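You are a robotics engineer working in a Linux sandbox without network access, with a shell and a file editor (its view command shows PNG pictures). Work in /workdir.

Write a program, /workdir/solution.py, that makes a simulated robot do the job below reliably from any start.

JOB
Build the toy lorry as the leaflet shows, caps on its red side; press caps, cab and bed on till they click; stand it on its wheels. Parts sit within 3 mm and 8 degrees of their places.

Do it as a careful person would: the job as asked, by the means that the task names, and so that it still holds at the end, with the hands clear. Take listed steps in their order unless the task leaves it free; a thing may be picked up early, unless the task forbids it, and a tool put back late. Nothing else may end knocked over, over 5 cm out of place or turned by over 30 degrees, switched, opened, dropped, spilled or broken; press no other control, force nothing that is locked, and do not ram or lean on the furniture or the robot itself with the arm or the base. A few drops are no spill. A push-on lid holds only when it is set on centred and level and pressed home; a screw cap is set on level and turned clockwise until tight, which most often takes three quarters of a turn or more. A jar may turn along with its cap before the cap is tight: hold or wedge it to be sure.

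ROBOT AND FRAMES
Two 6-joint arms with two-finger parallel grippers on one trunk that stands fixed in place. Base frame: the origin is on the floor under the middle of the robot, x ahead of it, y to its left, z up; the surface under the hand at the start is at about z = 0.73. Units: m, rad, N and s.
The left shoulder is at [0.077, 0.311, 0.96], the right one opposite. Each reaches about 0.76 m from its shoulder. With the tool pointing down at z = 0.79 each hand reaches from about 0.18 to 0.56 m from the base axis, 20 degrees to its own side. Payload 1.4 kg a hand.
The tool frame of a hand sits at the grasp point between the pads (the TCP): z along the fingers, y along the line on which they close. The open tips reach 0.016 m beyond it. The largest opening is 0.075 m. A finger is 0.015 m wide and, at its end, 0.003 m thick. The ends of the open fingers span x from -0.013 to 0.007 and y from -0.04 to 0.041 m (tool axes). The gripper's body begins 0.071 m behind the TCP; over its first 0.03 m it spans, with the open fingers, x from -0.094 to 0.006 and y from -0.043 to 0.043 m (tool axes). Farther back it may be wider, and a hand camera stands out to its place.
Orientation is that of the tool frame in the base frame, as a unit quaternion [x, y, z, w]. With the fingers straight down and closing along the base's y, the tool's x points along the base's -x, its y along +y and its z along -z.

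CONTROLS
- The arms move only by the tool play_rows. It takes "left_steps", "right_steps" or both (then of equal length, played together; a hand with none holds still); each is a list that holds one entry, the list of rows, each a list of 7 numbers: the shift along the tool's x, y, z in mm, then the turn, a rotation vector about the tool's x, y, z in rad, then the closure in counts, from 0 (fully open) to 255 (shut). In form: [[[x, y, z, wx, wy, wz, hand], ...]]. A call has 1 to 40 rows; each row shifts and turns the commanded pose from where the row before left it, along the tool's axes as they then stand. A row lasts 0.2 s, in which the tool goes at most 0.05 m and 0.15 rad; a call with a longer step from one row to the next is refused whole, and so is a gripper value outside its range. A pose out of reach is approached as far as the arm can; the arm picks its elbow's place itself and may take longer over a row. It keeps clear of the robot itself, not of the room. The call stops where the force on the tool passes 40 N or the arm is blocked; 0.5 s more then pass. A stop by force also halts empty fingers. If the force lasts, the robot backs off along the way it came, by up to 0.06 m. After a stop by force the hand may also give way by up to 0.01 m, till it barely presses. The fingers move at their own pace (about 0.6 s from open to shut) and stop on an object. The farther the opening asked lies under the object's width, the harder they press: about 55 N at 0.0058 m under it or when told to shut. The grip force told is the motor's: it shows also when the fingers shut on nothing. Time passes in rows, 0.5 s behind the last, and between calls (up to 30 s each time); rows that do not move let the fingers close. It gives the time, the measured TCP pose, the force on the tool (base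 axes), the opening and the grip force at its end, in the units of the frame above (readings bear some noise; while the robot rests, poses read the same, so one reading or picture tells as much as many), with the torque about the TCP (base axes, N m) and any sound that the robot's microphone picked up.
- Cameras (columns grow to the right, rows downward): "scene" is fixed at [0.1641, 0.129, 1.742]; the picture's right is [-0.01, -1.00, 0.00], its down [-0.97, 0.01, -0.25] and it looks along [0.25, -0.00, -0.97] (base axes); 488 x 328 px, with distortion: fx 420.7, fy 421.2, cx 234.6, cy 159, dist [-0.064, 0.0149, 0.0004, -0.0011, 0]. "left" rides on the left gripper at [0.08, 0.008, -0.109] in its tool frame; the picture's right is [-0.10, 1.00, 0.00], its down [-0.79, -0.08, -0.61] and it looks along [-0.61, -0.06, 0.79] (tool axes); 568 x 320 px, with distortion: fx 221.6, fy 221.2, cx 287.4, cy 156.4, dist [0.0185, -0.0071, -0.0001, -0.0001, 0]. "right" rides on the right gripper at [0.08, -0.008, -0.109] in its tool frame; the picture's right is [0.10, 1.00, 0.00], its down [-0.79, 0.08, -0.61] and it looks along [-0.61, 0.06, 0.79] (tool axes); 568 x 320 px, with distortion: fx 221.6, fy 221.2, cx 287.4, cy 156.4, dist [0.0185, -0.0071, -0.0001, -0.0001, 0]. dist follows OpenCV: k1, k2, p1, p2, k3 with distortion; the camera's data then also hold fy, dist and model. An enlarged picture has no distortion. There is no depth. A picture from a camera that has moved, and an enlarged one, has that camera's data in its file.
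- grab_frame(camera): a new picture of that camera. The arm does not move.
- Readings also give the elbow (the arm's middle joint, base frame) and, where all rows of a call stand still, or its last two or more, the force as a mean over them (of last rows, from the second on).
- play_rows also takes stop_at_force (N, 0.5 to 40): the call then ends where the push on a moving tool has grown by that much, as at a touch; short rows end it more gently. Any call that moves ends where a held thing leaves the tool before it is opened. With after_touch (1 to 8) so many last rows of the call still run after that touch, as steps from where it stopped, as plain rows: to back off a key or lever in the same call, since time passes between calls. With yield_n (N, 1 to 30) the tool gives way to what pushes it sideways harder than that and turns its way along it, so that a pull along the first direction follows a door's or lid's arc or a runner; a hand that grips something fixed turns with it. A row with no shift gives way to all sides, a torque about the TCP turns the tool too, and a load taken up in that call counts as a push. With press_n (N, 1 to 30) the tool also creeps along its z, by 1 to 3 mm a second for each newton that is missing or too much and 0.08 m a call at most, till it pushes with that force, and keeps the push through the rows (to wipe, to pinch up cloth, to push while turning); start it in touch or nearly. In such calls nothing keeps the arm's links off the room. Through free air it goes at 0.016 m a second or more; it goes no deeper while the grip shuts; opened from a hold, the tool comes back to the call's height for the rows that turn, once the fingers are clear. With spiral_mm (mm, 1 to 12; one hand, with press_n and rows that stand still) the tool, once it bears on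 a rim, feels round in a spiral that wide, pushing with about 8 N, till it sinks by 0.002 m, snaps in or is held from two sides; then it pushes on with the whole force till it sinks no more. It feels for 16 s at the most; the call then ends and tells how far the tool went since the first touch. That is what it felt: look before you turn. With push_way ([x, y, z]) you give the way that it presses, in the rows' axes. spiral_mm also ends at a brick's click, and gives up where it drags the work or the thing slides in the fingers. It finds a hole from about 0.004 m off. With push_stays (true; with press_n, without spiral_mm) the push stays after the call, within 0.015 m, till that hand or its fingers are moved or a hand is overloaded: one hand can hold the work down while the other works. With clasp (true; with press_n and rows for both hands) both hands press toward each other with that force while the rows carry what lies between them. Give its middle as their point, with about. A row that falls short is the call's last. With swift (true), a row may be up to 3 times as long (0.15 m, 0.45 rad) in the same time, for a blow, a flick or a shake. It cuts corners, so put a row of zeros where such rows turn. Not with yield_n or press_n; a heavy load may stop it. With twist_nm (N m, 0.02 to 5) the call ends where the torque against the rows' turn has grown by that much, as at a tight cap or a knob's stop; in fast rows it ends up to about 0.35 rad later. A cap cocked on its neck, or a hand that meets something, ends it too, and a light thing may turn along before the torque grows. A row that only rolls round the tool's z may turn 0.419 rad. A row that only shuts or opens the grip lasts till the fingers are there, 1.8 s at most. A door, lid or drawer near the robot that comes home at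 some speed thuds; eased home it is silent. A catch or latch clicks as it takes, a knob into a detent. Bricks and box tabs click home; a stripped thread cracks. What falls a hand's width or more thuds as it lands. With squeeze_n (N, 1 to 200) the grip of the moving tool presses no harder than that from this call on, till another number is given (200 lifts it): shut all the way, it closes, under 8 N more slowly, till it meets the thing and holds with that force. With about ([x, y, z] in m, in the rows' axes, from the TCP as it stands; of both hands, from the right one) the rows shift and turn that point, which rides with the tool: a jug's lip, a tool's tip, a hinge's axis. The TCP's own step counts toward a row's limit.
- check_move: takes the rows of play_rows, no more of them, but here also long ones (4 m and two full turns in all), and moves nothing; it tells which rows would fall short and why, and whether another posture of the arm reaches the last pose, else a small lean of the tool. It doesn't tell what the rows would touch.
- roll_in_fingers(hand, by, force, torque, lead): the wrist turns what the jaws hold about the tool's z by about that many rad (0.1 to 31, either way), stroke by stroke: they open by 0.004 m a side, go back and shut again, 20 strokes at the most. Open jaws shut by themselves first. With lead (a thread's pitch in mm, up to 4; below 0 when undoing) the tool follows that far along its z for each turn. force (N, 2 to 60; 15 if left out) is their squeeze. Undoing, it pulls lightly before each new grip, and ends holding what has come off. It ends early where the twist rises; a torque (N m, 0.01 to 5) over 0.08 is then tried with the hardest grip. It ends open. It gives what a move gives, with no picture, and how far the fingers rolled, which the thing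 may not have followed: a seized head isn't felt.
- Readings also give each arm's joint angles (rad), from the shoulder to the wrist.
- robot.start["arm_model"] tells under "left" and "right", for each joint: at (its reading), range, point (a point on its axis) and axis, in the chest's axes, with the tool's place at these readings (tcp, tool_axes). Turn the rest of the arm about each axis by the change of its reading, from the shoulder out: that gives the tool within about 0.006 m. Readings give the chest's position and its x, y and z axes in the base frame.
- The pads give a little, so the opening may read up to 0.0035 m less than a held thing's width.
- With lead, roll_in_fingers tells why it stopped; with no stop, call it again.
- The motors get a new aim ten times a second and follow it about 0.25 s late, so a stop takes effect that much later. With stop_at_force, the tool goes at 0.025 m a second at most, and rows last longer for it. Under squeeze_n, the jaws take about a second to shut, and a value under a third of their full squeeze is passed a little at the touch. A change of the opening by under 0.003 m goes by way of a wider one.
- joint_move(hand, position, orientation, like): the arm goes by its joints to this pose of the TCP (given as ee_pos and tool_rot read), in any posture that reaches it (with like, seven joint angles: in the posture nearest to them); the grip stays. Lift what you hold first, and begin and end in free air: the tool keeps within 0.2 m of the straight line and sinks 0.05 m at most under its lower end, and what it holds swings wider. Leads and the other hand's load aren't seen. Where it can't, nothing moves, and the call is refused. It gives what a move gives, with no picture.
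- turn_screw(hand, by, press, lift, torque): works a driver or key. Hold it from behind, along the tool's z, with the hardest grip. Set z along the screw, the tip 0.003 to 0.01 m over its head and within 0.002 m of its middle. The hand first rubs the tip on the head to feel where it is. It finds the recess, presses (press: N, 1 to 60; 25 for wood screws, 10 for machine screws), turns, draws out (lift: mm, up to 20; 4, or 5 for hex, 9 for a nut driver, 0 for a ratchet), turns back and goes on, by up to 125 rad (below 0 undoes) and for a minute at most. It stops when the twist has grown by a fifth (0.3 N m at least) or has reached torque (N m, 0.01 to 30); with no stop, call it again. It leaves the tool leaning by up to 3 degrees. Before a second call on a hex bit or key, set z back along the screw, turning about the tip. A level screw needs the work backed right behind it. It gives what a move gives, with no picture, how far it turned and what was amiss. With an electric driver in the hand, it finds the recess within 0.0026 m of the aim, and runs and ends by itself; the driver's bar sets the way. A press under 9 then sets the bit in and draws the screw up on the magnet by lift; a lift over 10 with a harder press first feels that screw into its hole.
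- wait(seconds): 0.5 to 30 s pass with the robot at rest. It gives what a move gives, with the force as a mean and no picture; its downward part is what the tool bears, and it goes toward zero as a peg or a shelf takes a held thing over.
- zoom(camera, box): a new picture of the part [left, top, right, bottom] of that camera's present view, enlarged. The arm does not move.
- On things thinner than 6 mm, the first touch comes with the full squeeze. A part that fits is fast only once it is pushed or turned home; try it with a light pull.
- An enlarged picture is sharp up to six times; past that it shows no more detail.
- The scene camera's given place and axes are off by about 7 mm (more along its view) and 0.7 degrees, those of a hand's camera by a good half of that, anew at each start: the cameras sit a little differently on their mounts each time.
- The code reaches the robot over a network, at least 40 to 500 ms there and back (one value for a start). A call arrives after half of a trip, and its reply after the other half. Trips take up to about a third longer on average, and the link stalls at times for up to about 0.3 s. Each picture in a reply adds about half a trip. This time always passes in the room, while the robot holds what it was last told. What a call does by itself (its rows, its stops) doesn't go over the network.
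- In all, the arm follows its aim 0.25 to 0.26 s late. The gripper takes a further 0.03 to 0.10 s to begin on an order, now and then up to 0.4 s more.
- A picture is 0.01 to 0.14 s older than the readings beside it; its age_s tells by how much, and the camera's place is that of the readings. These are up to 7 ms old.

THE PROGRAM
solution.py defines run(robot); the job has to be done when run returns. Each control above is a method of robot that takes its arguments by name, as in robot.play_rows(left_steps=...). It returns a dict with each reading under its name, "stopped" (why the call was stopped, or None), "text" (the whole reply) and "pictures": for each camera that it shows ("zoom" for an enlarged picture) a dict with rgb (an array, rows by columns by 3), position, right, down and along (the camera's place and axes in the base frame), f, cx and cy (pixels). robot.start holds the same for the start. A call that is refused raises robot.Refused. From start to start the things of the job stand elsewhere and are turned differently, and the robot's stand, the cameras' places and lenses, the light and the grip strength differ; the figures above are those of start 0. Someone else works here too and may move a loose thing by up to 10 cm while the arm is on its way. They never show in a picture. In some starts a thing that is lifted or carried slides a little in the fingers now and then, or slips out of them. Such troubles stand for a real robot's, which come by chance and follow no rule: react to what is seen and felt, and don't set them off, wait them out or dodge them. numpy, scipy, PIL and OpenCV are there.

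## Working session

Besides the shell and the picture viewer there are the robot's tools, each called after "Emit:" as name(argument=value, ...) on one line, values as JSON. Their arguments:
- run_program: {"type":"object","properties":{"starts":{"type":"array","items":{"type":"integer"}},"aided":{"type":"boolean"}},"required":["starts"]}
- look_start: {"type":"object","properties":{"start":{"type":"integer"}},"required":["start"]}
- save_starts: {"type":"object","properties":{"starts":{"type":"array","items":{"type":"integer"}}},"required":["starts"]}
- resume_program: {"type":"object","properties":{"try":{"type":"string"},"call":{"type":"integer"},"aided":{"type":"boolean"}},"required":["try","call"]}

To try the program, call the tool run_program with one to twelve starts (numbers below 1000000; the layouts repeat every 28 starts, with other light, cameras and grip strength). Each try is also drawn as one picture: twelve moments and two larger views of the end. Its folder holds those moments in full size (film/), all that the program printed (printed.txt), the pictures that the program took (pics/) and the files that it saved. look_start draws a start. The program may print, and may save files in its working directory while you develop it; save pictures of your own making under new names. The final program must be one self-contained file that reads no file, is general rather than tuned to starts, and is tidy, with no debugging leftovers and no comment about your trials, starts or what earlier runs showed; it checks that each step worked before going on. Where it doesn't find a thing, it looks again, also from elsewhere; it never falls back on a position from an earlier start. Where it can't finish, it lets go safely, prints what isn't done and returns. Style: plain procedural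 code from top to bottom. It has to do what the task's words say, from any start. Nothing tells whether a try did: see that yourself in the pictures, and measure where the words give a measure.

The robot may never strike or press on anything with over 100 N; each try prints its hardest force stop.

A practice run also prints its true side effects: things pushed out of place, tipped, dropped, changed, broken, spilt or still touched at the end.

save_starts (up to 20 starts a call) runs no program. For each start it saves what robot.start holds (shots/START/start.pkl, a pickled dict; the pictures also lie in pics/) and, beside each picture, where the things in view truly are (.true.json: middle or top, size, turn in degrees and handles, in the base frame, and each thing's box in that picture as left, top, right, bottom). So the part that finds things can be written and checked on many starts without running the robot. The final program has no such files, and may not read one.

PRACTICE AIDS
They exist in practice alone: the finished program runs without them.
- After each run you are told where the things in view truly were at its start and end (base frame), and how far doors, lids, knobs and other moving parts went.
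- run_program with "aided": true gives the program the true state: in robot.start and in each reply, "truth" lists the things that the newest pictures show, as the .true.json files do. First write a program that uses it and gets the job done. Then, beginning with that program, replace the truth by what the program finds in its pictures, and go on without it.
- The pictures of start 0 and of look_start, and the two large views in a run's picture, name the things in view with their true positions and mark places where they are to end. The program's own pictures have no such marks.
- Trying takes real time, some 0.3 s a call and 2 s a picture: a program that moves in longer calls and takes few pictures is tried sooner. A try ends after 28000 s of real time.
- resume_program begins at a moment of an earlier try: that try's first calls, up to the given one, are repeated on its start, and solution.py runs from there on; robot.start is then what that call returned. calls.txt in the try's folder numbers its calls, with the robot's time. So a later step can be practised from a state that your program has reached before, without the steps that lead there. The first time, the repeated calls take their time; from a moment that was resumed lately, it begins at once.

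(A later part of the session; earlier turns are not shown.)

```bash
cd /workdir && cat src/40_vision.py src/50_motion.py src/55_room.py
```

```text
# ---------------------------------------------------------------- measuring in pictures


def tone_of(tone, rgb):
    """A number that is higher on a shape of that tone than around it."""
    r, g, b = rgb[..., 0], rgb[..., 1], rgb[..., 2]
    if tone in ("dark", "light", "steel"):
        return (-0.5 if tone == "dark" else 0.5) * np.log((r + g + b) / 3 + 12)
    more, less = {"yellow": (g, b), "wood": (r, b), "red": (r, g), "blue": (b, r)}[tone]
    return (more - less) / (more + less + 20)


def pixels(view, points):
    return points[..., :2] / points[..., 2:] * view.f + view.centre


def rays(view, uv):
    uv = np.asarray(uv, float)
    return np.concatenate([(uv - view.centre) / view.f, np.ones(uv.shape[:-1] + (1,))], -1)


def on_level(view, uv, z):
    """Where the sight lines through these pixels meet the level z, in the base frame."""
    C = camera_pose(view.arm)
    along = rays(view, uv) @ C[:3, :3].T
    return C[:3, 3] + along * (z - C[2, 3]) / np.minimum(along[..., 2:], -1e-3)


def in_view(view, uv, margin):
    return np.all((uv > margin) & (uv < np.array(view.rgb.shape[1::-1]) - 1 - margin), axis=-1)


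def colours(view, uv):
    grid = uv.reshape(len(uv), -1, 2).astype(np.float32)
    return cv2.remap(view.rgb, grid, None, cv2.INTER_LINEAR, borderMode=cv2.BORDER_REPLICATE).reshape(*uv.shape[:-1], 3)


def solids_in_view(w, view, but):
    """The planes, in the camera's frame, of all that may hide the thing `but`."""
    to_camera = inverse(camera_pose(view.arm))
    bodies = [(where(t), t.shapes, 0.3 * MM) for t in w.things if t is not but]
    if but.kind != "fingertips":
        bodies.append((where(view.arm), gripper_shapes(view.opening), 0.6 * MM))
    return [s.planes @ inverse(to_camera @ T) - [0, 0, 0, margin]
            for T, shapes, margin in bodies for s in shapes if s.planes is not None]


def crossed(points, planes, reach=0.993):
    """Which sight lines pass through the convex solid before reach times the way to the points."""
    slope = points @ planes[:, :3].T
    meet = -planes[:, 3] / np.where(abs(slope) < 1e-12, 1e-12, slope)
    enter = np.where(slope < 0, meet, 0).max(1, initial=0)
    return enter < np.where(slope >= 0, meet, reach).min(1, initial=reach)


def shape_outline(view, s, M):
    """Points on the outline of one shape at the pose M in the camera's frame, and outward normals in the picture."""
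    corners = apply(M, s.points)
    if corners[:, 2].min() < 0.01:
        return None
    if s.facing is not None and M[:3, :3] @ s.facing @ corners.mean(0) > -0.15 * norm(corners.mean(0)):
        return None
    uv = pixels(view, corners)
    order = cv2.convexHull(uv.astype(np.float32), returnPoints=False).ravel()
    ahead = np.roll(order, -1)
    side = uv[ahead] - uv[order]
    ends = np.cumsum(norm(side))
    if s.facing is not None and ends[-1] < 30:
        return None
    count = int(np.clip(ends[-1] / 4, 12, 240))
    along = (np.arange(count) + 0.5) * ends[-1] / count
    k = np.searchsorted(ends, along)
    share = (1 - (ends[k] - along) / norm(side[k]))[:, None]
    near, far = corners[order[k]], corners[ahead[k]]
    share = share * near[:, 2:] / (share * near[:, 2:] + (1 - share) * far[:, 2:])
    points = near + share * (far - near)
    normals = side[k][:, ::-1] * [1, -1] / norm(side[k])[:, None]
    outward = np.c_[normals, -np.sum(normals * points[:, :2], 1) / points[:, 2]]
    return points + s.rounding * outward / norm(outward)[:, None], normals


def outline(view, thing, M, solids):
    """The visible outline: points, normals and which shape each belongs to; and the share that is visible."""
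    found, total = [], 0
    own = [(s, s.planes @ inverse(M)) for s in thing.shapes if s.planes is not None]
    for number, s in enumerate(thing.shapes):
        drawn = s.tone and shape_outline(view, s, M)
        if not drawn:
            continue
        points, normals = drawn
        beside = [rays(view, pixels(view, points) + k * normals) * points[:, 2:] for k in (-2, 2)]
        keep = np.ones(len(points), bool)
        for other, planes in own:
            if other is not s and s.facing is None:
                keep &= ~crossed(beside[1], planes, 9)
        total += keep.sum()
        keep &= in_view(view, pixels(view, points), 4)
        for planes in solids:
            keep &= ~crossed(beside[1], planes) & ~crossed(beside[0], planes, 0.97)
        found.append((points[keep], normals[keep], np.full(keep.sum(), number)))
    if not found:
        return np.zeros((0, 3)), np.zeros((0, 2)), np.zeros(0, int), 0.0
    points, normals, numbers = (np.concatenate(part) for part in zip(*found))
    return points, normals, numbers, len(points) / max(total, 1)


def edge_profiles(view, thing, points, normals, numbers, reach):
    """Across each outline point, from -reach to reach pixels: how like its edge it looks, and the colour slope."""
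    across = np.arange(-reach - 2, reach + 3)[:, None, None] * normals[:, None, None]
    along = np.array([-1.5, 0, 1.5])[:, None] * (normals[:, ::-1] * [1, -1])[:, None, None]
    rgb = colours(view, pixels(view, points)[:, None, None] + across + along).mean(2)
    score = np.zeros((len(points), 2 * reach + 1))
    for number in np.unique(numbers):
        tone, own = thing.shapes[number].tone, numbers == number
        level = tone_of(tone, rgb[own])
        drop = (level[:, :-4] + 2 * level[:, 1:-3] - 2 * level[:, 3:-1] - level[:, 4:]) / 3
        score[own] = abs(drop) if tone == "steel" else drop
    slope = norm(rgb[:, 3:-1] - rgb[:, 1:-3])
    return np.maximum(score, 0) / (abs(score) + 0.08), slope


def best_shift(score, normals, reach):
    """The shift in the picture that lays the most outline points on edges."""
    steps = np.arange(-reach, reach + 1)
    shifts = np.stack(np.meshgrid(steps, steps), -1).reshape(-1, 2)
    shifts = shifts[norm(shifts) <= reach]
    places = np.rint(shifts @ normals.T).astype(int) + reach
    total = score[np.arange(len(normals)), places].mean(1) * (1 - 0.15 * (norm(shifts) / reach)**2)
    return shifts[total.argmax()]


def nearest_edges(score, slope, expected, width):
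    """For each outline point the offset of its edge, to a fraction of a pixel, and the edge's strength."""
    reach = score.shape[1] // 2
    offsets, rows = np.arange(-reach, reach + 1), np.arange(len(score))
    peak = (score * np.exp(-0.5 * ((offsets - expected[:, None]) / width)**2)).argmax(1)
    strength = score[rows, peak]
    peak = np.where(abs(offsets - offsets[peak, None]) <= 1, slope * (score + 0.1), -1)[:, 1:-1].argmax(1) + 1
    before, top, after = (slope[rows, peak + k] for k in (-1, 0, 1))
    fraction = 0.5 * (before - after) / np.minimum(before + after - 2 * top, -1e-6)
    return offsets[peak] + np.clip(fraction, -1, 1), strength


def edge_equations(view, thing, M, points, normals, numbers):
    """How each edge offset changes with a step of M, and with a bias in the size of its shape."""
    along = np.c_[normals, -np.sum(normals * points[:, :2], 1) / points[:, 2]] * view.f / points[:, 2:]
    return np.hstack([along, np.cross(points - M[:3, 3], along), np.eye(len(thing.shapes))[numbers]])


def fit(w, view, thing, start=None, reach=None):
    """Fits a thing's outline to the picture, from its estimated pose or from start. None if it is hidden."""
    C = camera_pose(view.arm)
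    expected = inverse(C) @ where(thing)
    M = expected if start is None else inverse(C) @ start
    J = np.linalg.solve(to_twist(where(thing)[:3, 3], C[:3, :3]), twists(w, thing) - camera_twists(w, view.arm))
    noise = spread(0.1 + 0.25 * norm(M[:3, 3]) / MM / view.f, 0.12)**2
    doubt = J @ w.P @ J.T + np.diag(noise)
    if reach is None:
        reach = 3 + 3 * view.f * np.sqrt(np.trace(doubt[:3, :3])) / norm(M[:3, 3])
    solids = solids_in_view(w, view, thing)
    prior = np.eye(6 + len(thing.shapes)) / 0.5**2
    prior[:6, :6] = np.linalg.inv(doubt)
    for width in (None, 4, 2.5, 1.5, 1.5):
        points, normals, numbers, share = outline(view, thing, M, solids)
        if len(points) < 8:
            return None
        span = int(2 * width + 1 if width else np.clip(reach, 4, 45))
        score, slope = edge_profiles(view, thing, points, normals, numbers, span)
        guess = np.zeros(len(points)) if width else normals @ best_shift(score, normals, span)
        width = width or np.clip(span / 4, 2, 6)
        offsets, strength = nearest_edges(score, slope, guess, width)
        A = edge_equations(view, thing, M, points, normals, numbers)
        gone = np.r_[difference(M, expected), np.zeros(len(thing.shapes))]
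        for _ in range(4):
            trust = strength**2 / (1 + ((offsets - guess) / (0.5 * width))**2)**2 / 0.45**2
            step = np.linalg.solve(A.T * trust @ A + prior, A.T @ (trust * offsets) - prior @ gone)
            guess = A @ step
        linear_about, M = M, nudged(M, step[:6])
    H, pull = A.T * trust @ A, A.T @ (trust * offsets)
    blend = H[:6, 6:] @ np.linalg.inv(H[6:, 6:] + prior[6:, 6:])
    weight = H[:6, :6] - blend @ H[6:, :6]
    pull = pull[:6] - blend @ pull[6:] + weight @ difference(linear_about, expected)
    soften = np.linalg.inv(np.eye(6) + weight * noise)
    agree = (abs(offsets - guess) < 1.2) & (strength > 0.3)
    moved = difference(M, expected)
    return Record(J=J, weight=soften @ weight, pull=soften @ pull, support=agree.mean(), share=share,
                  count=len(agree), merit=2 * agree.sum() - len(agree), surprise=np.sqrt(moved @ prior[:6, :6] @ moved),
                  contrast=np.percentile(strength[numbers == numbers[0]], 25), pose=C @ M)


def accept(w, thing, found):
    learn(w, found.J, found.weight, found.pull)
    thing.seen, thing.missed = thing.seen + 1, 0


# ---------------------------------------------------------------- moving an arm
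# The joints are soft: each trails its aim by its friction, so aims are set relative to the readings.

STIFFNESS = np.array([80, 80, 80, 10, 10, 10])
IDLE_LAG, LAG_PER_LOAD = np.array([3.3, 3.6, 5, 4, 4.5, 4.6]) * 1e-3, np.array([0, 1.2, 1, 5.5, 4, 0]) * 1e-3


def reading_pose(reply, hand):
    return pose(reply[hand + "_ee_pos"], Rotation.from_quat(reply[hand + "_tool_rot"]).as_matrix())


def listen(w, reply):
    w.heard += "".join(line for line in reply["text"].splitlines() if line.startswith("heard"))


def lose(w, thing, reason):
    """Forgets a thing that has to be looked for again, and gives up the attempt."""
    w.last_seen[thing.kind] = where(thing)[:2, 3]
    if thing in w.things:
        drop_thing(w, thing)
    raise Setback(f"the {thing.kind} {reason}")


def take_readings(w, reply):
    for hand, arm in w.arms.items():
        note_joints(w, arm, joint_angles(hand, reading_pose(reply, hand)))
        arm.opening, arm.force = reply[hand + "_width"], np.array(reply[hand + "_contact_force"])
        arm.joints = list(reply[hand + "_joint angles"])
    listen(w, reply)


def play(w, arm, aims):
    """Plays one row for each of these joint aims. A stop, or the loss of what the hand holds, is a setback."""
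    aims = np.clip(aims, JOINT_LOW, JOINT_HIGH)
    for first in range(0, len(aims), 40):
        poses = [tool_pose(arm.hand, q) for q in [arm.aim, *aims[first:first + 40]]]
        steps = [inverse(a) @ b for a, b in zip(poses, poses[1:])]
        rows = [[*(step[:3, 3] / MM).tolist(), *rotation_vector(step[:3, :3]).tolist(), arm.closure] for step in steps]
        reply = w.robot.play_rows(**{arm.hand + "_steps": [rows]})
        take_readings(w, reply)
        arm.aim = aims[first:first + 40][-1]
        if reply["stopped"]:
            arm.aim, arm.way, arm.adrift = arm.q, np.zeros(6), True
        for thing in children(w, arm):
            if arm.opening < 0.8 * arm.width - 2 * MM or "left the tool" in (reply["stopped"] or ""):
                lose(w, thing, "has slipped out of the fingers")
        if reply["stopped"]:
            raise Setback(reply["stopped"])


def reset_aim(w, arm):
    """After a stop the aim is known only roughly. In free air, this sets it anew."""
    T, q = tool_pose(arm.hand, arm.q), arm.q
    take_readings(w, w.robot.joint_move(hand=arm.hand, position=T[:3, 3].tolist(), like=arm.joints,
                                        orientation=Rotation.from_matrix(T[:3, :3]).as_quat().tolist()))
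    arm.aim, arm.way, arm.adrift = q, np.zeros(6), False


def between(hand, a, b, stride):
    """Joint angles from after a up to b, so spaced that the tool goes at most stride from one to the next."""
    poses = [tool_pose(hand, q) for q in np.linspace(a, b, 7)]
    fastest = np.max([[norm(d[:3]), norm(d[3:])] for d in map(difference, poses[1:], poses)], 0)
    return list(np.linspace(a, b, 2 + int(6 * max(fastest / (stride, 0.13))))[1:])


def friction_lag(arm, q):
    return IDLE_LAG + LAG_PER_LOAD * abs(gravity_load(arm.hand, q))


def follow(w, arm, places):
    """Leads the joint readings through these places."""
    aims, last = [arm.aim], arm.q
    lead = (arm.aim - arm.q) / friction_lag(arm, arm.q)
    for place in places:
        way = np.where(abs(place - last) > 1e-3, np.sign(place - last), arm.way)
        kept = np.exp(-abs(place - last) / 0.3)
        lead = np.where(way == arm.way, kept * lead + (1 - kept) * way, 1.1 * way + 0.25 * lead)
        aims += between(arm.hand, aims[-1], place + lead * friction_lag(arm, place), 40 * MM)
        arm.way, last = way, place
    play(w, arm, aims[1:])


def glide(w, arm, *goals):
    """Moves the tool along straight lines through these true poses."""
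    poses = []
    for start, goal in zip((where(arm),) + goals, goals):
        step = difference(goal, start)
        count = 1 + int(max(norm(step[:3]) / (10 * MM), norm(step[3:]) / 0.1))
        poses += [nudged(start, step * share) for share in np.linspace(0, 1, count + 1)[1:]]
    follow(w, arm, [reading_for(arm, joints_toward(arm, T)) for T in poses])


def push_down(w, arm, force):
    """Sets the joint aims so far beyond where the joints are that the pinch point pushes down with this force."""
    heights = [apply(tool_pose(arm.hand, true_joints(arm) + step), PINCH)[2] for step in np.r_[np.eye(6), np.zeros((1, 6))] * 1e-5]
    levers = (heights[:6] - heights[6]) / 1e-5
    aim = arm.q - force * levers / STIFFNESS
    arm.way = np.zeros(6)
    play(w, arm, between(arm.hand, arm.aim, aim, 10 * MM) + [aim])


def set_opening(w, arm, opening):
    closure = int(np.clip(round(255 * (1 - opening / FULL_OPENING)), 0, 255))
    if closure != arm.closure:
        arm.closure = closure
        play(w, arm, [arm.aim] * 2)


# ---------------------------------------------------------------- keeping clear of things
# The arm and its load are spheres (x, y, z, radius); all else is boxes with rounded upright edges.

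PARKED = np.array([0.6, 0.0, 1.6, 1.3, 0.0, 0.0])
ROOM_TO_TRAVEL, ROOM_TO_WORK, ROOM_TO_TOUCH = 22 * MM, 12 * MM, 2.5 * MM


@functools.lru_cache(None)
def hand_spheres(opening_mm):
    depths, backs, thicknesses = np.array(FINGER[::-1]).T
    spheres = []
    for z in (14.6, 10, 5, 0, -6, -12, -19, -27, -36, -46, -58):
        back, r = np.interp(z, depths, backs), np.interp(z, depths, thicknesses) / 2
        spheres += [(x, side * (opening_mm / 2 + r), z, r) for side in (-1, 1)
                    for x in np.linspace(7 - r, back + r, 3 if z > 0 else 6)]
    spheres += [(x, y, -84, 15) for x in np.linspace(-82, -6, 6) for y in np.linspace(-32, 32, 5)]
    spheres += [(-44, 0, z, 38) for z in (-115, -140)] + [(89, y, -121, 15) for y in (-8, 8)]
    spheres += [(x, 0, -140 + 0.2 * x, 16) for x in (0, 20, 40, 60)]
    return np.array(spheres) * MM


def load_spheres(w, thing, T):
    """Points on a thing, and on all that sits on it, were it at the pose T."""
    spheres = []
    for member in family(w, thing):
        for s in member.shapes:
            grid = itertools.product(*[np.linspace(-h, h, 2 + int(h / (10 * MM))) for h in s.half])
            points = s.points[::1 + len(s.points) // 24] if s.is_round else s.middle + np.array(list(grid))
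            spheres += list(apply(T @ inverse(where(thing)) @ where(member), points))
    return np.pad(spheres, ((0, 0), (0, 1)))


def tool_spheres(w, arm):
    loads = [load_spheres(w, thing, thing.T) for thing in children(w, arm)]
    return np.vstack([hand_spheres(round(arm.opening / MM))] + loads)


def arm_spheres(hand, q, on_tool):
    shoulder, elbow, end, wrist, tool = arm_chain(hand, q)
    links = np.r_[np.linspace(elbow, end, 6), [wrist[:3, 3], (shoulder + elbow) / 2]]
    return np.r_[np.c_[links, np.full(len(links), 48 * MM)], np.c_[apply(tool, on_tool[:, :3]), on_tool[:, 3]]]


def obstacles(w, arm, room, near=(), without=()):
    """All that the arm can hit and the room to leave around it; the things in `near` need hardly any."""
    skipped = [member for thing in children(w, arm) + list(without) for member in family(w, thing)]
    touched = [member for thing in near if thing is not w.table for member in family(w, thing)]
    boxes = [(pose((0, 0, TABLE_Z - 1)), (2, 2, 1), 0, ROOM_TO_TOUCH if near else room)]
    for thing in w.things:
        needed = ROOM_TO_TOUCH if thing in touched else room + (15 * MM if thing.kind == "leaflet" else 0)
        boxes += [(where(thing) @ pose(s.middle), s.half, s.half[0] * s.is_round, needed)
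                  for s in thing.shapes if s.is_solid and thing not in skipped]
    for other in w.arms.values():
        if other is not arm and not near:
            bulk = np.array([(-44, 0, -80, 85), (0, 0, -10, 45), (80, 0, -121, 35)]) * MM
            boxes += [(pose(s[:3]), s[[3, 3, 3]], s[3], room) for s in arm_spheres(other.hand, true_joints(other), bulk)]
    poses, halves, corners, rooms = (np.array(column, float) for column in zip(*boxes))
    return Record(poses=poses, halves=halves[:, None], corners=corners[:, None], rooms=rooms)


def freedom(scene, spheres):
    """For each obstacle, the gap to the nearest sphere as a share of the room it should have."""
    out = abs((spheres[:, :3] - scene.poses[:, None, :3, 3]) @ scene.poses[:, :3, :3]) - scene.halves
    x, y, z = out[..., 0] + scene.corners, out[..., 1] + scene.corners, out[..., 2]
    side = np.hypot(np.maximum(x, 0), np.maximum(y, 0)) + np.minimum(np.maximum(x, y), 0) - scene.corners
    gaps = np.hypot(np.maximum(side, 0), np.maximum(z, 0)) + np.minimum(np.maximum(side, z), 0)
    return (gaps - spheres[:, 3]).min(1) / scene.rooms


def ways_out(arm, q):
    """Lists of joint angles that lead from q up into free air."""
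    T = tool_pose(arm.hand, q)
    inward = -turn_z(q[0])[:, 0]
    steps = [0.05 * UP, 0.1 * UP, 0.06 * UP + 0.05 * inward, -0.06 * T[:3, 2], 0.12 * UP + 0.1 * inward]
    raised = [np.clip(joints_toward(arm, shifted(T, step)), JOINT_LOW + 0.04, JOINT_HIGH - 0.04) for step in steps]
    tucked = np.r_[q[0], PARKED[1:3], np.clip(q[1:4].sum() - PARKED[1:3].sum(), -1.3, 1.3), q[4:]]
    return [[]] + [[r] for r in raised] + [[r, tucked] for r in raised[:4]]


def travel(w, arm, goal):
    """Takes the arm through free air to these true joint angles, by the shortest route that leaves room."""
    scene, on_tool, start = obstacles(w, arm, ROOM_TO_TRAVEL), tool_spheres(w, arm), true_joints(arm)
    ends = [(arm_spheres(arm.hand, q, on_tool[:1])[-1, :3], freedom(scene, arm_spheres(arm.hand, q, on_tool)))
            for q in (start, goal)]

    @functools.lru_cache(None)
    def lack(a, b):
        worst = 0
        for q in between(arm.hand, np.array(a), np.array(b), 20 * MM):
            spheres = arm_spheres(arm.hand, q, on_tool)
            wanted = np.min([free - 0.1 + norm(spheres[8, :3] - place) / 0.2 for place, free in ends], 0)
            worst = max(worst, (np.minimum(wanted, 1) - freedom(scene, spheres)).max())
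            if worst > 0.7:
                return np.inf
        return worst

    routes = [[start] + out + back[::-1] + [goal] for out in ways_out(arm, start) for back in ways_out(arm, goal)]
    _, route = cheapest([(norm(np.diff(route, axis=0)).sum(), route) for route in routes],
                        lambda route: 20 * max(lack(tuple(a), tuple(b)) for a, b in zip(route, route[1:])))
    if route is None:
        raise Setback(f"the {arm.hand} arm finds no free way")
    follow(w, arm, [reading_for(arm, q) for q in route[1:]])
    if arm.adrift:
        reset_aim(w, arm)


def cheapest(options, further):
    """The lowest total cost and its item, among (cost, item) pairs whose further cost takes time to work out."""
    best = (np.inf, None)
    for cost, item in sorted(options, key=lambda option: option[0]):
        if cost >= best[0]:
            break
        cost += further(item)
        if cost < best[0]:
            best = (cost, item)
    return best


def park(w, arm):
    goal = PARKED * [OUTWARD[arm.hand], 1, 1, 1, 1, 1]
    if norm(true_joints(arm) - goal) > 0.2:
        travel(w, arm, goal)
```

```bash
cd /workdir && cat src/60_looking.py src/65_survey.py
```

```text
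# ---------------------------------------------------------------- finding things

PLAINEST_FIRST = ("wheel", "jig", "cab", "bed", "chassis", "axle", "cap", "spacer")


def picture_pose(shot):
    return pose(shot["position"], Rotation.from_matrix(np.c_[shot["right"], shot["down"], shot["along"]]).as_matrix())


def picture(w, arm, about=None):
    """A view from the arm's camera, enlarged on the given points."""
    size = np.array(arm.lens["rgb"].shape[1::-1], float)
    corner, span = np.zeros(2), size
    if about is not None:
        seen = apply(inverse(camera_pose(arm)), about)
        uv = seen[:, :2] / np.maximum(seen[:, 2:], 0.01) * arm.lens["f"] + (arm.lens["cx"], arm.lens["cy"])
        low, high = np.clip(uv.min(0), 0, size), np.clip(uv.max(0), 0, size)
        span = size * np.clip(max((high - low + 24) / size), 0.2, 1)
        corner = np.clip((low + high - span) / 2, 0, size - span)
    box = np.r_[corner, np.minimum(corner + span, size)].round(1).tolist()
    reply = w.robot.zoom(camera=arm.hand, box=box)
    listen(w, reply)
    shot = reply["pictures"]["zoom"]
    note_joints(w, arm, joint_angles(arm.hand, picture_pose(shot) @ inverse(arm.mount)))
    return Record(arm=arm, q=arm.q, rgb=(shot["rgb"] * arm.gains).astype(np.float32), f=shot["f"],
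                  centre=np.array([shot["cx"], shot["cy"]]) - 0.5, opening=arm.opening)


def balance_colours(view):
    """Most of a view from above is grey: the table, the hand and the robot's stand."""
    rgb = view.rgb.reshape(-1, 3) + 1
    level = rgb.mean(1, keepdims=True)
    gains = 1 / np.median((rgb / level)[level[:, 0] > np.median(level)], 0)
    view.arm.gains = view.arm.gains * gains
    view.rgb *= gains


def best_fit(w, view, thing, starts, reach=None):
    """The best of the fits from several starting poses, fitted once more."""
    fits = [found for found in (fit(w, view, thing, start, reach) for start in starts) if found]
    return fit(w, view, thing, max(fits, key=lambda found: found.merit).pose, 4) if fits else None


def find_fingertips(w, view):
    """Learns from a view of the open fingers how the camera sits on the hand."""
    tips = add_thing(w, "fingertips", view.arm, np.eye(4), spread(0.3, 0.2))
    tips.shapes = [finger_slab(slices, side, view.opening, tone)
                   for side in (-1, 1) for slices, tone in ((FINGER[:3], "dark"), (FINGER[2:5], None))]
    along = camera_pose(view.arm)[:3, 2]
    found = best_fit(w, view, tips, [shifted(where(tips), depth * MM * along) for depth in range(-21, 22, 7)], 45)
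    good = found is not None and found.support > 0.7
    if good:
        accept(w, tips, found)
    drop_thing(w, tips)
    return good


def colour_masks(view):
    rgb = cv2.GaussianBlur(view.rgb, (0, 0), 0.6)
    red, yellow, level = tone_of("red", rgb), tone_of("yellow", rgb), rgb.mean(2)
    around = cv2.medianBlur(np.clip(level, 0, 255).astype(np.uint8), 41)
    wood = (red > 0.045) & (yellow > 0.02) & (yellow < 0.3)
    pale = cv2.blur(yellow - red, (3, 3)) > 0.04
    return {"wheel": yellow > 0.3, "cab": red + yellow < -0.14, "bed": yellow > 0.3, "chassis": wood & pale,
            "jig": wood & ~pale & (red < 0.22), "cap": red > 0.22, "spacer": (level < 0.62 * around) & (red < 0.12)}


def hull_in_picture(view, points):
    return cv2.convexHull(pixels(view, points).astype(np.float32))


def covered_by(view, things):
    """The pixels that these things and the hand itself take up."""
    mask = np.zeros(view.rgb.shape[:2], np.uint8)
    to_camera = inverse(camera_pose(view.arm))
    for T, shapes in [(where(view.arm), gripper_shapes(view.opening))] + [(where(t), t.shapes) for t in things]:
        for points in (apply(to_camera @ T, s.points) for s in shapes):
            if points[:, 2].min() > 0.005:
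                cv2.fillConvexPoly(mask, np.rint(hull_in_picture(view, points)).astype(np.int32), 1)
    return cv2.dilate(mask, np.ones((5, 5))) > 0


def resting(kind, R):
    """The pose on the table, with its middle over the origin, of a part that is turned by R."""
    points = np.vstack([s.points for s in SHAPES[kind] if s.tone]) @ R.T
    return pose(np.r_[-(points.max(0) + points.min(0))[:2] / 2, -points[:, 2].min()], R)


def coloured_points(kind):
    """The corners of that part of a thing which shows in its colour mask."""
    return np.vstack([s.points for s in SHAPES[kind][kind == "wheel":] if s.tone])


def guesses(view, kind, blob, rests):
    """Poses at which a part of this kind would look like the blob (a convex hull in the picture), best first."""
    to_camera, area = inverse(camera_pose(view.arm)), cv2.contourArea(blob)
    points, found = coloured_points(kind), []

    def under_middle(hull, level):
        m = cv2.moments(hull)
        return on_level(view, (m["m10"] / m["m00"], m["m01"] / m["m00"]), level) * (1, 1, 0)

    for rest in (shifted(rest, TABLE_Z * UP) for rest in rests):
        level = apply(rest, points)[:, 2].mean()
        middle = under_middle(blob, level)
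        for yaw in [0] if kind in ROUND and abs(rest[2, 2]) > 0.9 else np.arange(0, 360, 10) * DEG:
            T = pose(middle, turn_z(yaw)) @ rest
            if apply(to_camera @ T, points)[:, 2].min() < 0.02:
                break
            hull = hull_in_picture(view, apply(to_camera @ T, points))
            if not 0.3 < area / cv2.contourArea(hull) < 3:
                break
            T = shifted(T, middle - under_middle(hull, level))
            hull = hull_in_picture(view, apply(to_camera @ T, points))
            shared = cv2.intersectConvexConvex(hull, blob)[0]
            found.append((shared / (area + cv2.contourArea(hull) - shared), T))
    return [T for overlap, T in sorted(found, key=lambda guess: -guess[0]) if overlap > 0.5]


def blobs(w, view, mask, farthest):
    """Convex hulls of the patches in the mask that may be something on the open table."""
    to_camera = inverse(camera_pose(view.arm))
    screens = [s.planes @ inverse(to_camera @ where(t)) for t in w.things if t.kind in ("stand", "leaflet")
               for s in t.shapes if s.planes is not None]
    grey = abs(tone_of("wood", view.rgb)) < 0.07
    for contour in cv2.findContours(mask.astype(np.uint8), cv2.RETR_EXTERNAL, cv2.CHAIN_APPROX_SIMPLE)[0]:
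        corners = contour.reshape(-1, 1, 2) + np.array([(-0.5, 0), (0.5, 0), (0, -0.5), (0, 0.5)])
        hull = cv2.convexHull(corners.reshape(-1, 2).astype(np.float32))
        x, y, wide, high = cv2.boundingRect(contour)
        place = on_level(view, [(x + wide / 2, y + high / 2)], TABLE_Z)
        if (7 < cv2.contourArea(hull) < 1.8 * mask[y:y + high, x:x + wide].sum()
                and place[0, 0] > 0.1 and norm(place[0, :2]) < farthest
                and grey[max(y - 8, 0):y + high + 8, max(x - 8, 0):x + wide + 8].mean() > 0.15
                and not any(crossed(apply(to_camera, place), planes)[0] for planes in screens)):
            yield hull


def is_good(found, support=0.65):
    return found is not None and found.support > support and found.surprise < 5


def measure(w, view, thing):
    """Fits a known thing where it should be. True if it is there."""
    found = fit(w, view, thing)
    if found is None or (found.share < 0.3 and (thing.kind not in ("chassis", "axle") or found.count < 16)):
        return False
    if not is_good(found):
        found = fit(w, view, thing, found.pose, 5) or found
    is_held, is_small = thing.parent.kind == "arm", thing.kind in ("spacer", "cap")
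    if is_held and (found.support < (0.55 if is_small else 0.85) or found.surprise > 3):
        found = after_slide(w, view, thing, found, 2 if is_small else 10)
    elif found.support > 0.8 and found.surprise > 4:
        found = after_nudge(w, view, thing, found)
    if thing.kind in ("cab", "chassis") and thing.parent is w.table and not children(w, thing):
        found = facing_right_way(w, view, thing, found)
    if not is_good(found, 0.55 if is_held else 0.65):
        return False
    accept(w, thing, found)
    return True


def after_slide(w, view, thing, found, degrees):
    """Tries whether a held thing has slid in the fingers, and gives the fit that holds."""
    before = w.P.copy()
    loosen(w, thing, spread((4, 0.3, 4), (1, degrees, 1)))
    slid = best_fit(w, view, thing, [where(thing) @ pose(R=turn_y(a * degrees * DEG)) for a in (0, -0.8, 0.8)])
    if is_good(slid) and (found.surprise > 3 or slid.support > found.support + 0.1):
        return slid
    w.P = before
    return found


def after_nudge(w, view, thing, found):
    """Tries whether a thing that shows plainly beside its place was nudged, or the arm is off; gives the fit that holds."""
    before, rows, base = w.P.copy(), view.arm.rows[PASSING], base_of(w, thing)
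    w.P[rows, rows] += (2 * PASSING_SPREAD)**2
    if base.kind != "jig":
        loosen(w, base, lying_spread(base.kind, base.T) / 10)
    again = fit(w, view, thing, found.pose, 4)
    if is_good(again, 0.8):
        return again
    w.P = before
    return found


def stripe_seen(view, T):
    """Above zero where the red stripe shows on a chassis at the pose T, below zero where it should but doesn't."""
    M = inverse(camera_pose(view.arm)) @ T
    points = apply(M, [(x, -CHASSIS_WIDTH / 2, AXLE_HEIGHT) for x in np.linspace(-35 * MM, 35 * MM, 15)])
    high = 12 * MM * view.f * (M[:3, 1] @ points[7]) / norm(points[7])**2
    if high < 2.5 or points[:, 2].min() < 0.01:
        return 0
    uv = pixels(view, points)
    rgb = colours(view, uv[None])[0]
    return np.sign(tone_of("red", rgb) - 0.2)[in_view(view, uv, 2) & (tone_of("wood", rgb) > 0.12)].sum()


def facing_right_way(w, view, thing, found):
    """Weighs which end is the front, turns the thing round if it is the other one, and gives the fit that holds."""
    half_turn = pose(R=turn_z(np.pi))
    thing.T = thing.T @ half_turn
    other = fit(w, view, thing, found.pose @ half_turn, 5)
    if other and (is_good(found) or is_good(other)):
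        stripe = stripe_seen(view, found.pose) - stripe_seen(view, other.pose)
        thing.direction += found.merit - other.merit if thing.kind == "cab" else stripe
    if thing.direction < 0:
        thing.direction = -thing.direction
        return other
    thing.T = thing.T @ half_turn
    return found


def share_in_view(w, view, thing):
    return outline(view, thing, inverse(camera_pose(view.arm)) @ where(thing), solids_in_view(w, view, thing))[3]


def is_gone(w, view, thing, mask):
    """Whether the thing's place is in plain view and shows hardly any of its colour."""
    if share_in_view(w, view, thing) < 0.7:
        return False
    M = inverse(camera_pose(view.arm)) @ where(thing)
    hull = hull_in_picture(view, apply(M, coloured_points(thing.kind)))
    place = cv2.fillConvexPoly(np.zeros(mask.shape, np.uint8), np.rint(hull).astype(np.int32), 1)
    near = cv2.dilate(place, np.ones((7, 7))) > 0
    return place.sum() > 25 and mask[near].sum() < 0.2 * place.sum()


def take_in(w, view, kind, starts, unseen):
    """Fits a part to a blob: a known one that may be there, or else a new one. Gives the thing, or None."""
    on_table = inverse(where(w.table)) @ starts[0]
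    thing = add_thing(w, kind, w.table, on_table, lying_spread(kind, on_table))
    found = best_fit(w, view, thing, starts, 8)
    if found is not None:
        thing.T = nudged(thing.T, difference(found.pose, where(thing)) * (lying_spread(kind, on_table) > 10 * MM))
        found = fit(w, view, thing, found.pose, 4)
    if not is_good(found, 0.72) or found.share < 0.6 or (kind == "spacer" and found.contrast < 0.55):
        drop_thing(w, thing)
        return None
    thing.shapes = []
    for known in [other for other in loose(w, kind) if other in unseen]:
        apart = norm(found.pose[:2, 3] - where(known)[:2, 3])
        again = fit(w, view, known, pose(found.pose[:3, 3], where(known)[:3, :3]), 8) if apart < 0.06 else None
        if is_good(again):
            accept(w, known, again)
            drop_thing(w, thing)
            return known
        if apart < WIDTH[kind] and not children(w, known):
            thing.seen = known.seen
            drop_thing(w, known)
    thing.shapes = SHAPES[kind]
    found = fit(w, view, thing, found.pose, 4) or found
    accept(w, thing, found)
    return thing


def measure_all(w, view):
    """Measures the known things in a view, the held and the plainest first, and gives those that are there."""
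    note_joints(w, view.arm, view.q)
    things = [thing for kind in PLAINEST_FIRST for thing in w.things if thing.kind == kind]
    return [thing for thing in sorted(things, key=lambda t: t.parent is not view.arm) if measure(w, view, thing)]


def notice(w, view, kinds=PARTS, farthest=0.92):
    """Measures the known things in a view and takes in the parts that no known thing explains."""
    seen = measure_all(w, view)
    unseen = [t for t in children(w, w.table) if t.kind in PLAINEST_FIRST and t not in seen and not children(w, t)]
    masks = colour_masks(view)
    for kind in kinds:
        present = [t for t in w.things if t.kind in PLAINEST_FIRST and t not in unseen]
        for blob in blobs(w, view, masks[kind] & ~covered_by(view, present), farthest):
            starts = guesses(view, kind, blob, w.rests[kind])[:4]
            thing = starts and take_in(w, view, kind, starts, unseen)
            unseen = [other for other in unseen if other is not thing]
    for thing in unseen:
        if thing.kind in PARTS and thing in loose(w, thing.kind) and is_gone(w, view, thing, masks[thing.kind]):
            thing.missed += 1
            if thing.missed >= min(thing.seen, 2):
                w.last_seen[thing.kind] = where(thing)[:2, 3]
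                drop_thing(w, thing)


def find_leaflet(w, views):
    """The leaflet stands behind the jig: tries its light sheet at all places there."""
    edges = [(x, 0, 0, 1) for x in range(-200, 201, 25)] + [(side * 210, y, -side, 0) for side in (-1, 1)
                                                           for y in range(20, 200, 25)]
    pairs = np.array([[(x + k * dx, y + k * dy, 0) for k in (9, -9)] for x, y, dx, dy in edges]) * MM
    behind = where(w.jig) @ pose(R=turn_z(0 if where(w.jig)[:2, 1] @ where(w.jig)[:2, 3] > 0 else np.pi))
    places = [behind @ pose((x * MM, y * MM, 0), turn_z(yaw * DEG) @ turn_x(LEAFLET_SLOPE))
              for x in range(-240, 241, 15) for y in range(40, 280, 8) for yaw in range(-15, 16, 3)]
    points = np.array([apply(T, pairs) for T in places], np.float32)
    score = np.zeros(len(places))
    for view in views:
        note_joints(w, view.arm, view.q)
        light = np.where(covered_by(view, []), np.nan, tone_of("light", view.rgb)).astype(np.float32)
        seen = apply(inverse(camera_pose(view.arm)).astype(np.float32), points).reshape(len(places), -1, 3)
        uv = np.where(seen[..., 2:] > 0.02, pixels(view, seen), -9).astype(np.float32)
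        level = cv2.remap(light, uv, None, cv2.INTER_NEAREST, borderValue=np.nan)
        score += np.nansum(np.clip(level[:, ::2] - level[:, 1::2], -0.15, 0.15), 1)
    add_thing(w, "leaflet", w.table, inverse(where(w.table)) @ places[score.argmax()], spread(0, 0))


def read_survey(w, views):
    """Finds the big parts first, which shows where the jig and the leaflet are, and then all the rest."""
    for view in views:
        notice(w, view, ("wheel", "cab", "bed", "chassis", "jig"), farthest=0.75)
    jigs = sorted(loose(w, "jig"), key=lambda thing: thing.seen)
    if not jigs:
        return False
    w.jig = jigs.pop()
    for thing in jigs:
        drop_thing(w, thing)
    w.axles = [add_thing(w, "axle", w.jig, pose((x, 0, JIG_TOP)), spread((0.3, 0.3, 0.1), (0.2, 0.2, 0)))
               for x in (-AXLE_X, AXLE_X)]
    find_leaflet(w, views)
    for view in views:
        notice(w, view)
    return True


# ---------------------------------------------------------------- looking round

NEAR_LOOK, FAR_LOOK = (0.1, 1.8, 1.42), (0.55, 1.15, 1.42)
FIRST_LOOKS = [(12, NEAR_LOOK, 0), (-22, NEAR_LOOK, 0)] + [(swing, FAR_LOOK, 0) for swing in (-55, -28, -2, 24)]
FURTHER_LOOKS = [(swing, FAR_LOOK, roll) for swing in (-42, -15, 12) for roll in (-80, 80)] + [
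    (swing, NEAR_LOOK, roll) for swing in (-45, 0, 40) for roll in (-70, 70)]


def look_posture(arm, look):
    swing, reach, roll = look
    return np.r_[swing * DEG * OUTWARD[arm.hand], reach, 0, roll * DEG]


def call_on(w, arm):
    """Parks the other arm, so that this one has the table to itself."""
    for other in w.arms.values():
        if other is not arm:
            park(w, other)
    w.busy = arm


def look_from(w, arm, look):
    call_on(w, arm)
    set_opening(w, arm, 0)
    travel(w, arm, look_posture(arm, look))


def looks_toward(w, spot):
    """All looks of both arms, those first that have this spot of the table near the middle of the picture."""
    def off_middle(option):
        arm, look = option
        seen = apply(inverse(tool_pose(arm.hand, look_posture(arm, look)) @ arm.mount), (*spot, TABLE_Z))
        return norm(seen[:2] + (0, 0.15 * seen[2])) + 0.3 * abs(seen[2] - 0.25) + 0.05 * (arm is not w.busy)

    return sorted(itertools.product(w.arms.values(), FIRST_LOOKS + FURTHER_LOOKS), key=off_middle)


def look_for(w, thing):
    """Whether the thing shows where it should be, seen from where the hand is or else from elsewhere."""
    for option in [None] + looks_toward(w, where(thing)[:2, 3])[:3]:
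        if option:
            look_from(w, *option)
        if thing in measure_all(w, picture(w, w.busy, corners_of(thing, where(thing)))):
            return True
    return False


def is_sure(thing):
    """One glimpse may be of a shadow; of the cab and the chassis it also has to be sure which end is the front."""
    return thing.seen > 2 and (thing.kind not in ("cab", "chassis") or thing.direction > 12)


def look_round(w, arm, about=None):
    """Takes in what is in view, and looks closely at parts that have hardly been seen so far."""
    view = picture(w, arm, about)
    notice(w, view)
    for thing in [thing for kind in PARTS for thing in loose(w, kind) if thing.seen < 3]:
        if share_in_view(w, view, thing) > 0.5:
            thing.seen += 1
            if not measure(w, picture(w, arm, corners_of(thing, where(thing))), thing):
                drop_thing(w, thing)


def search(w, kind, count):
    """Looks over the table until so many parts of the kind are sure: first where one was seen, and round the jig."""
    for thing in loose(w, kind):
        if not is_sure(thing):
            w.last_seen[kind] = where(thing)[:2, 3]
    square = np.array([(x, y, 0) for x in (-0.1, 0.1) for y in (-0.1, 0.1)])
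    for arm, look in looks_toward(w, w.last_seen.setdefault(kind, where(w.jig)[:2, 3])):
        for spot in (None, w.last_seen[kind], where(w.jig)[:2, 3]):
            if sum(map(is_sure, loose(w, kind))) >= count:
                return
            if spot is None:
                look_from(w, arm, look)
            look_round(w, arm, None if spot is None else square + (*spot, TABLE_Z))


def find(w, kind):
    search(w, kind, 1)
    if not loose(w, kind):
        raise Setback(f"no {kind} is to be seen")
    return [thing for thing in loose(w, kind) if is_sure(thing)] or loose(w, kind)


def learn_camera(w, arm):
    """Finds the camera's colour cast, and its seat from a look at the open fingers."""
    tips = np.array([(7, y, z) for y in (-55, 55) for z in (24, -30)]) * MM
    set_opening(w, arm, FULL_OPENING)
    for look in FIRST_LOOKS:
        travel(w, arm, look_posture(arm, look))
        balance_colours(picture(w, arm))
        if find_fingertips(w, picture(w, arm, apply(where(arm), tips))):
            return
    raise Setback(f"the {arm.hand} camera does not show the fingers")


def survey(w):
    """Looks over the whole table with both hands and finds the jig and the parts."""
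    views = []
    for arm in w.arms.values():
        call_on(w, arm)
        learn_camera(w, arm)
    for looks in (FIRST_LOOKS, FURTHER_LOOKS):
        for arm in sorted(w.arms.values(), key=lambda arm: arm is not w.busy):
            for look in looks:
                look_from(w, arm, look)
                views.append(picture(w, arm))
        if read_survey(w, views):
            kit = [thing for thing in children(w, w.table) if thing.seen > 2]
            w.bench = ConvexHull(np.vstack([corners_of(thing, where(thing)) for thing in kit])[:, :2]).equations
            for kind, count in PARTS.items():
                search(w, kind, count)
            return
    raise Setback("the jig is not to be seen")
```

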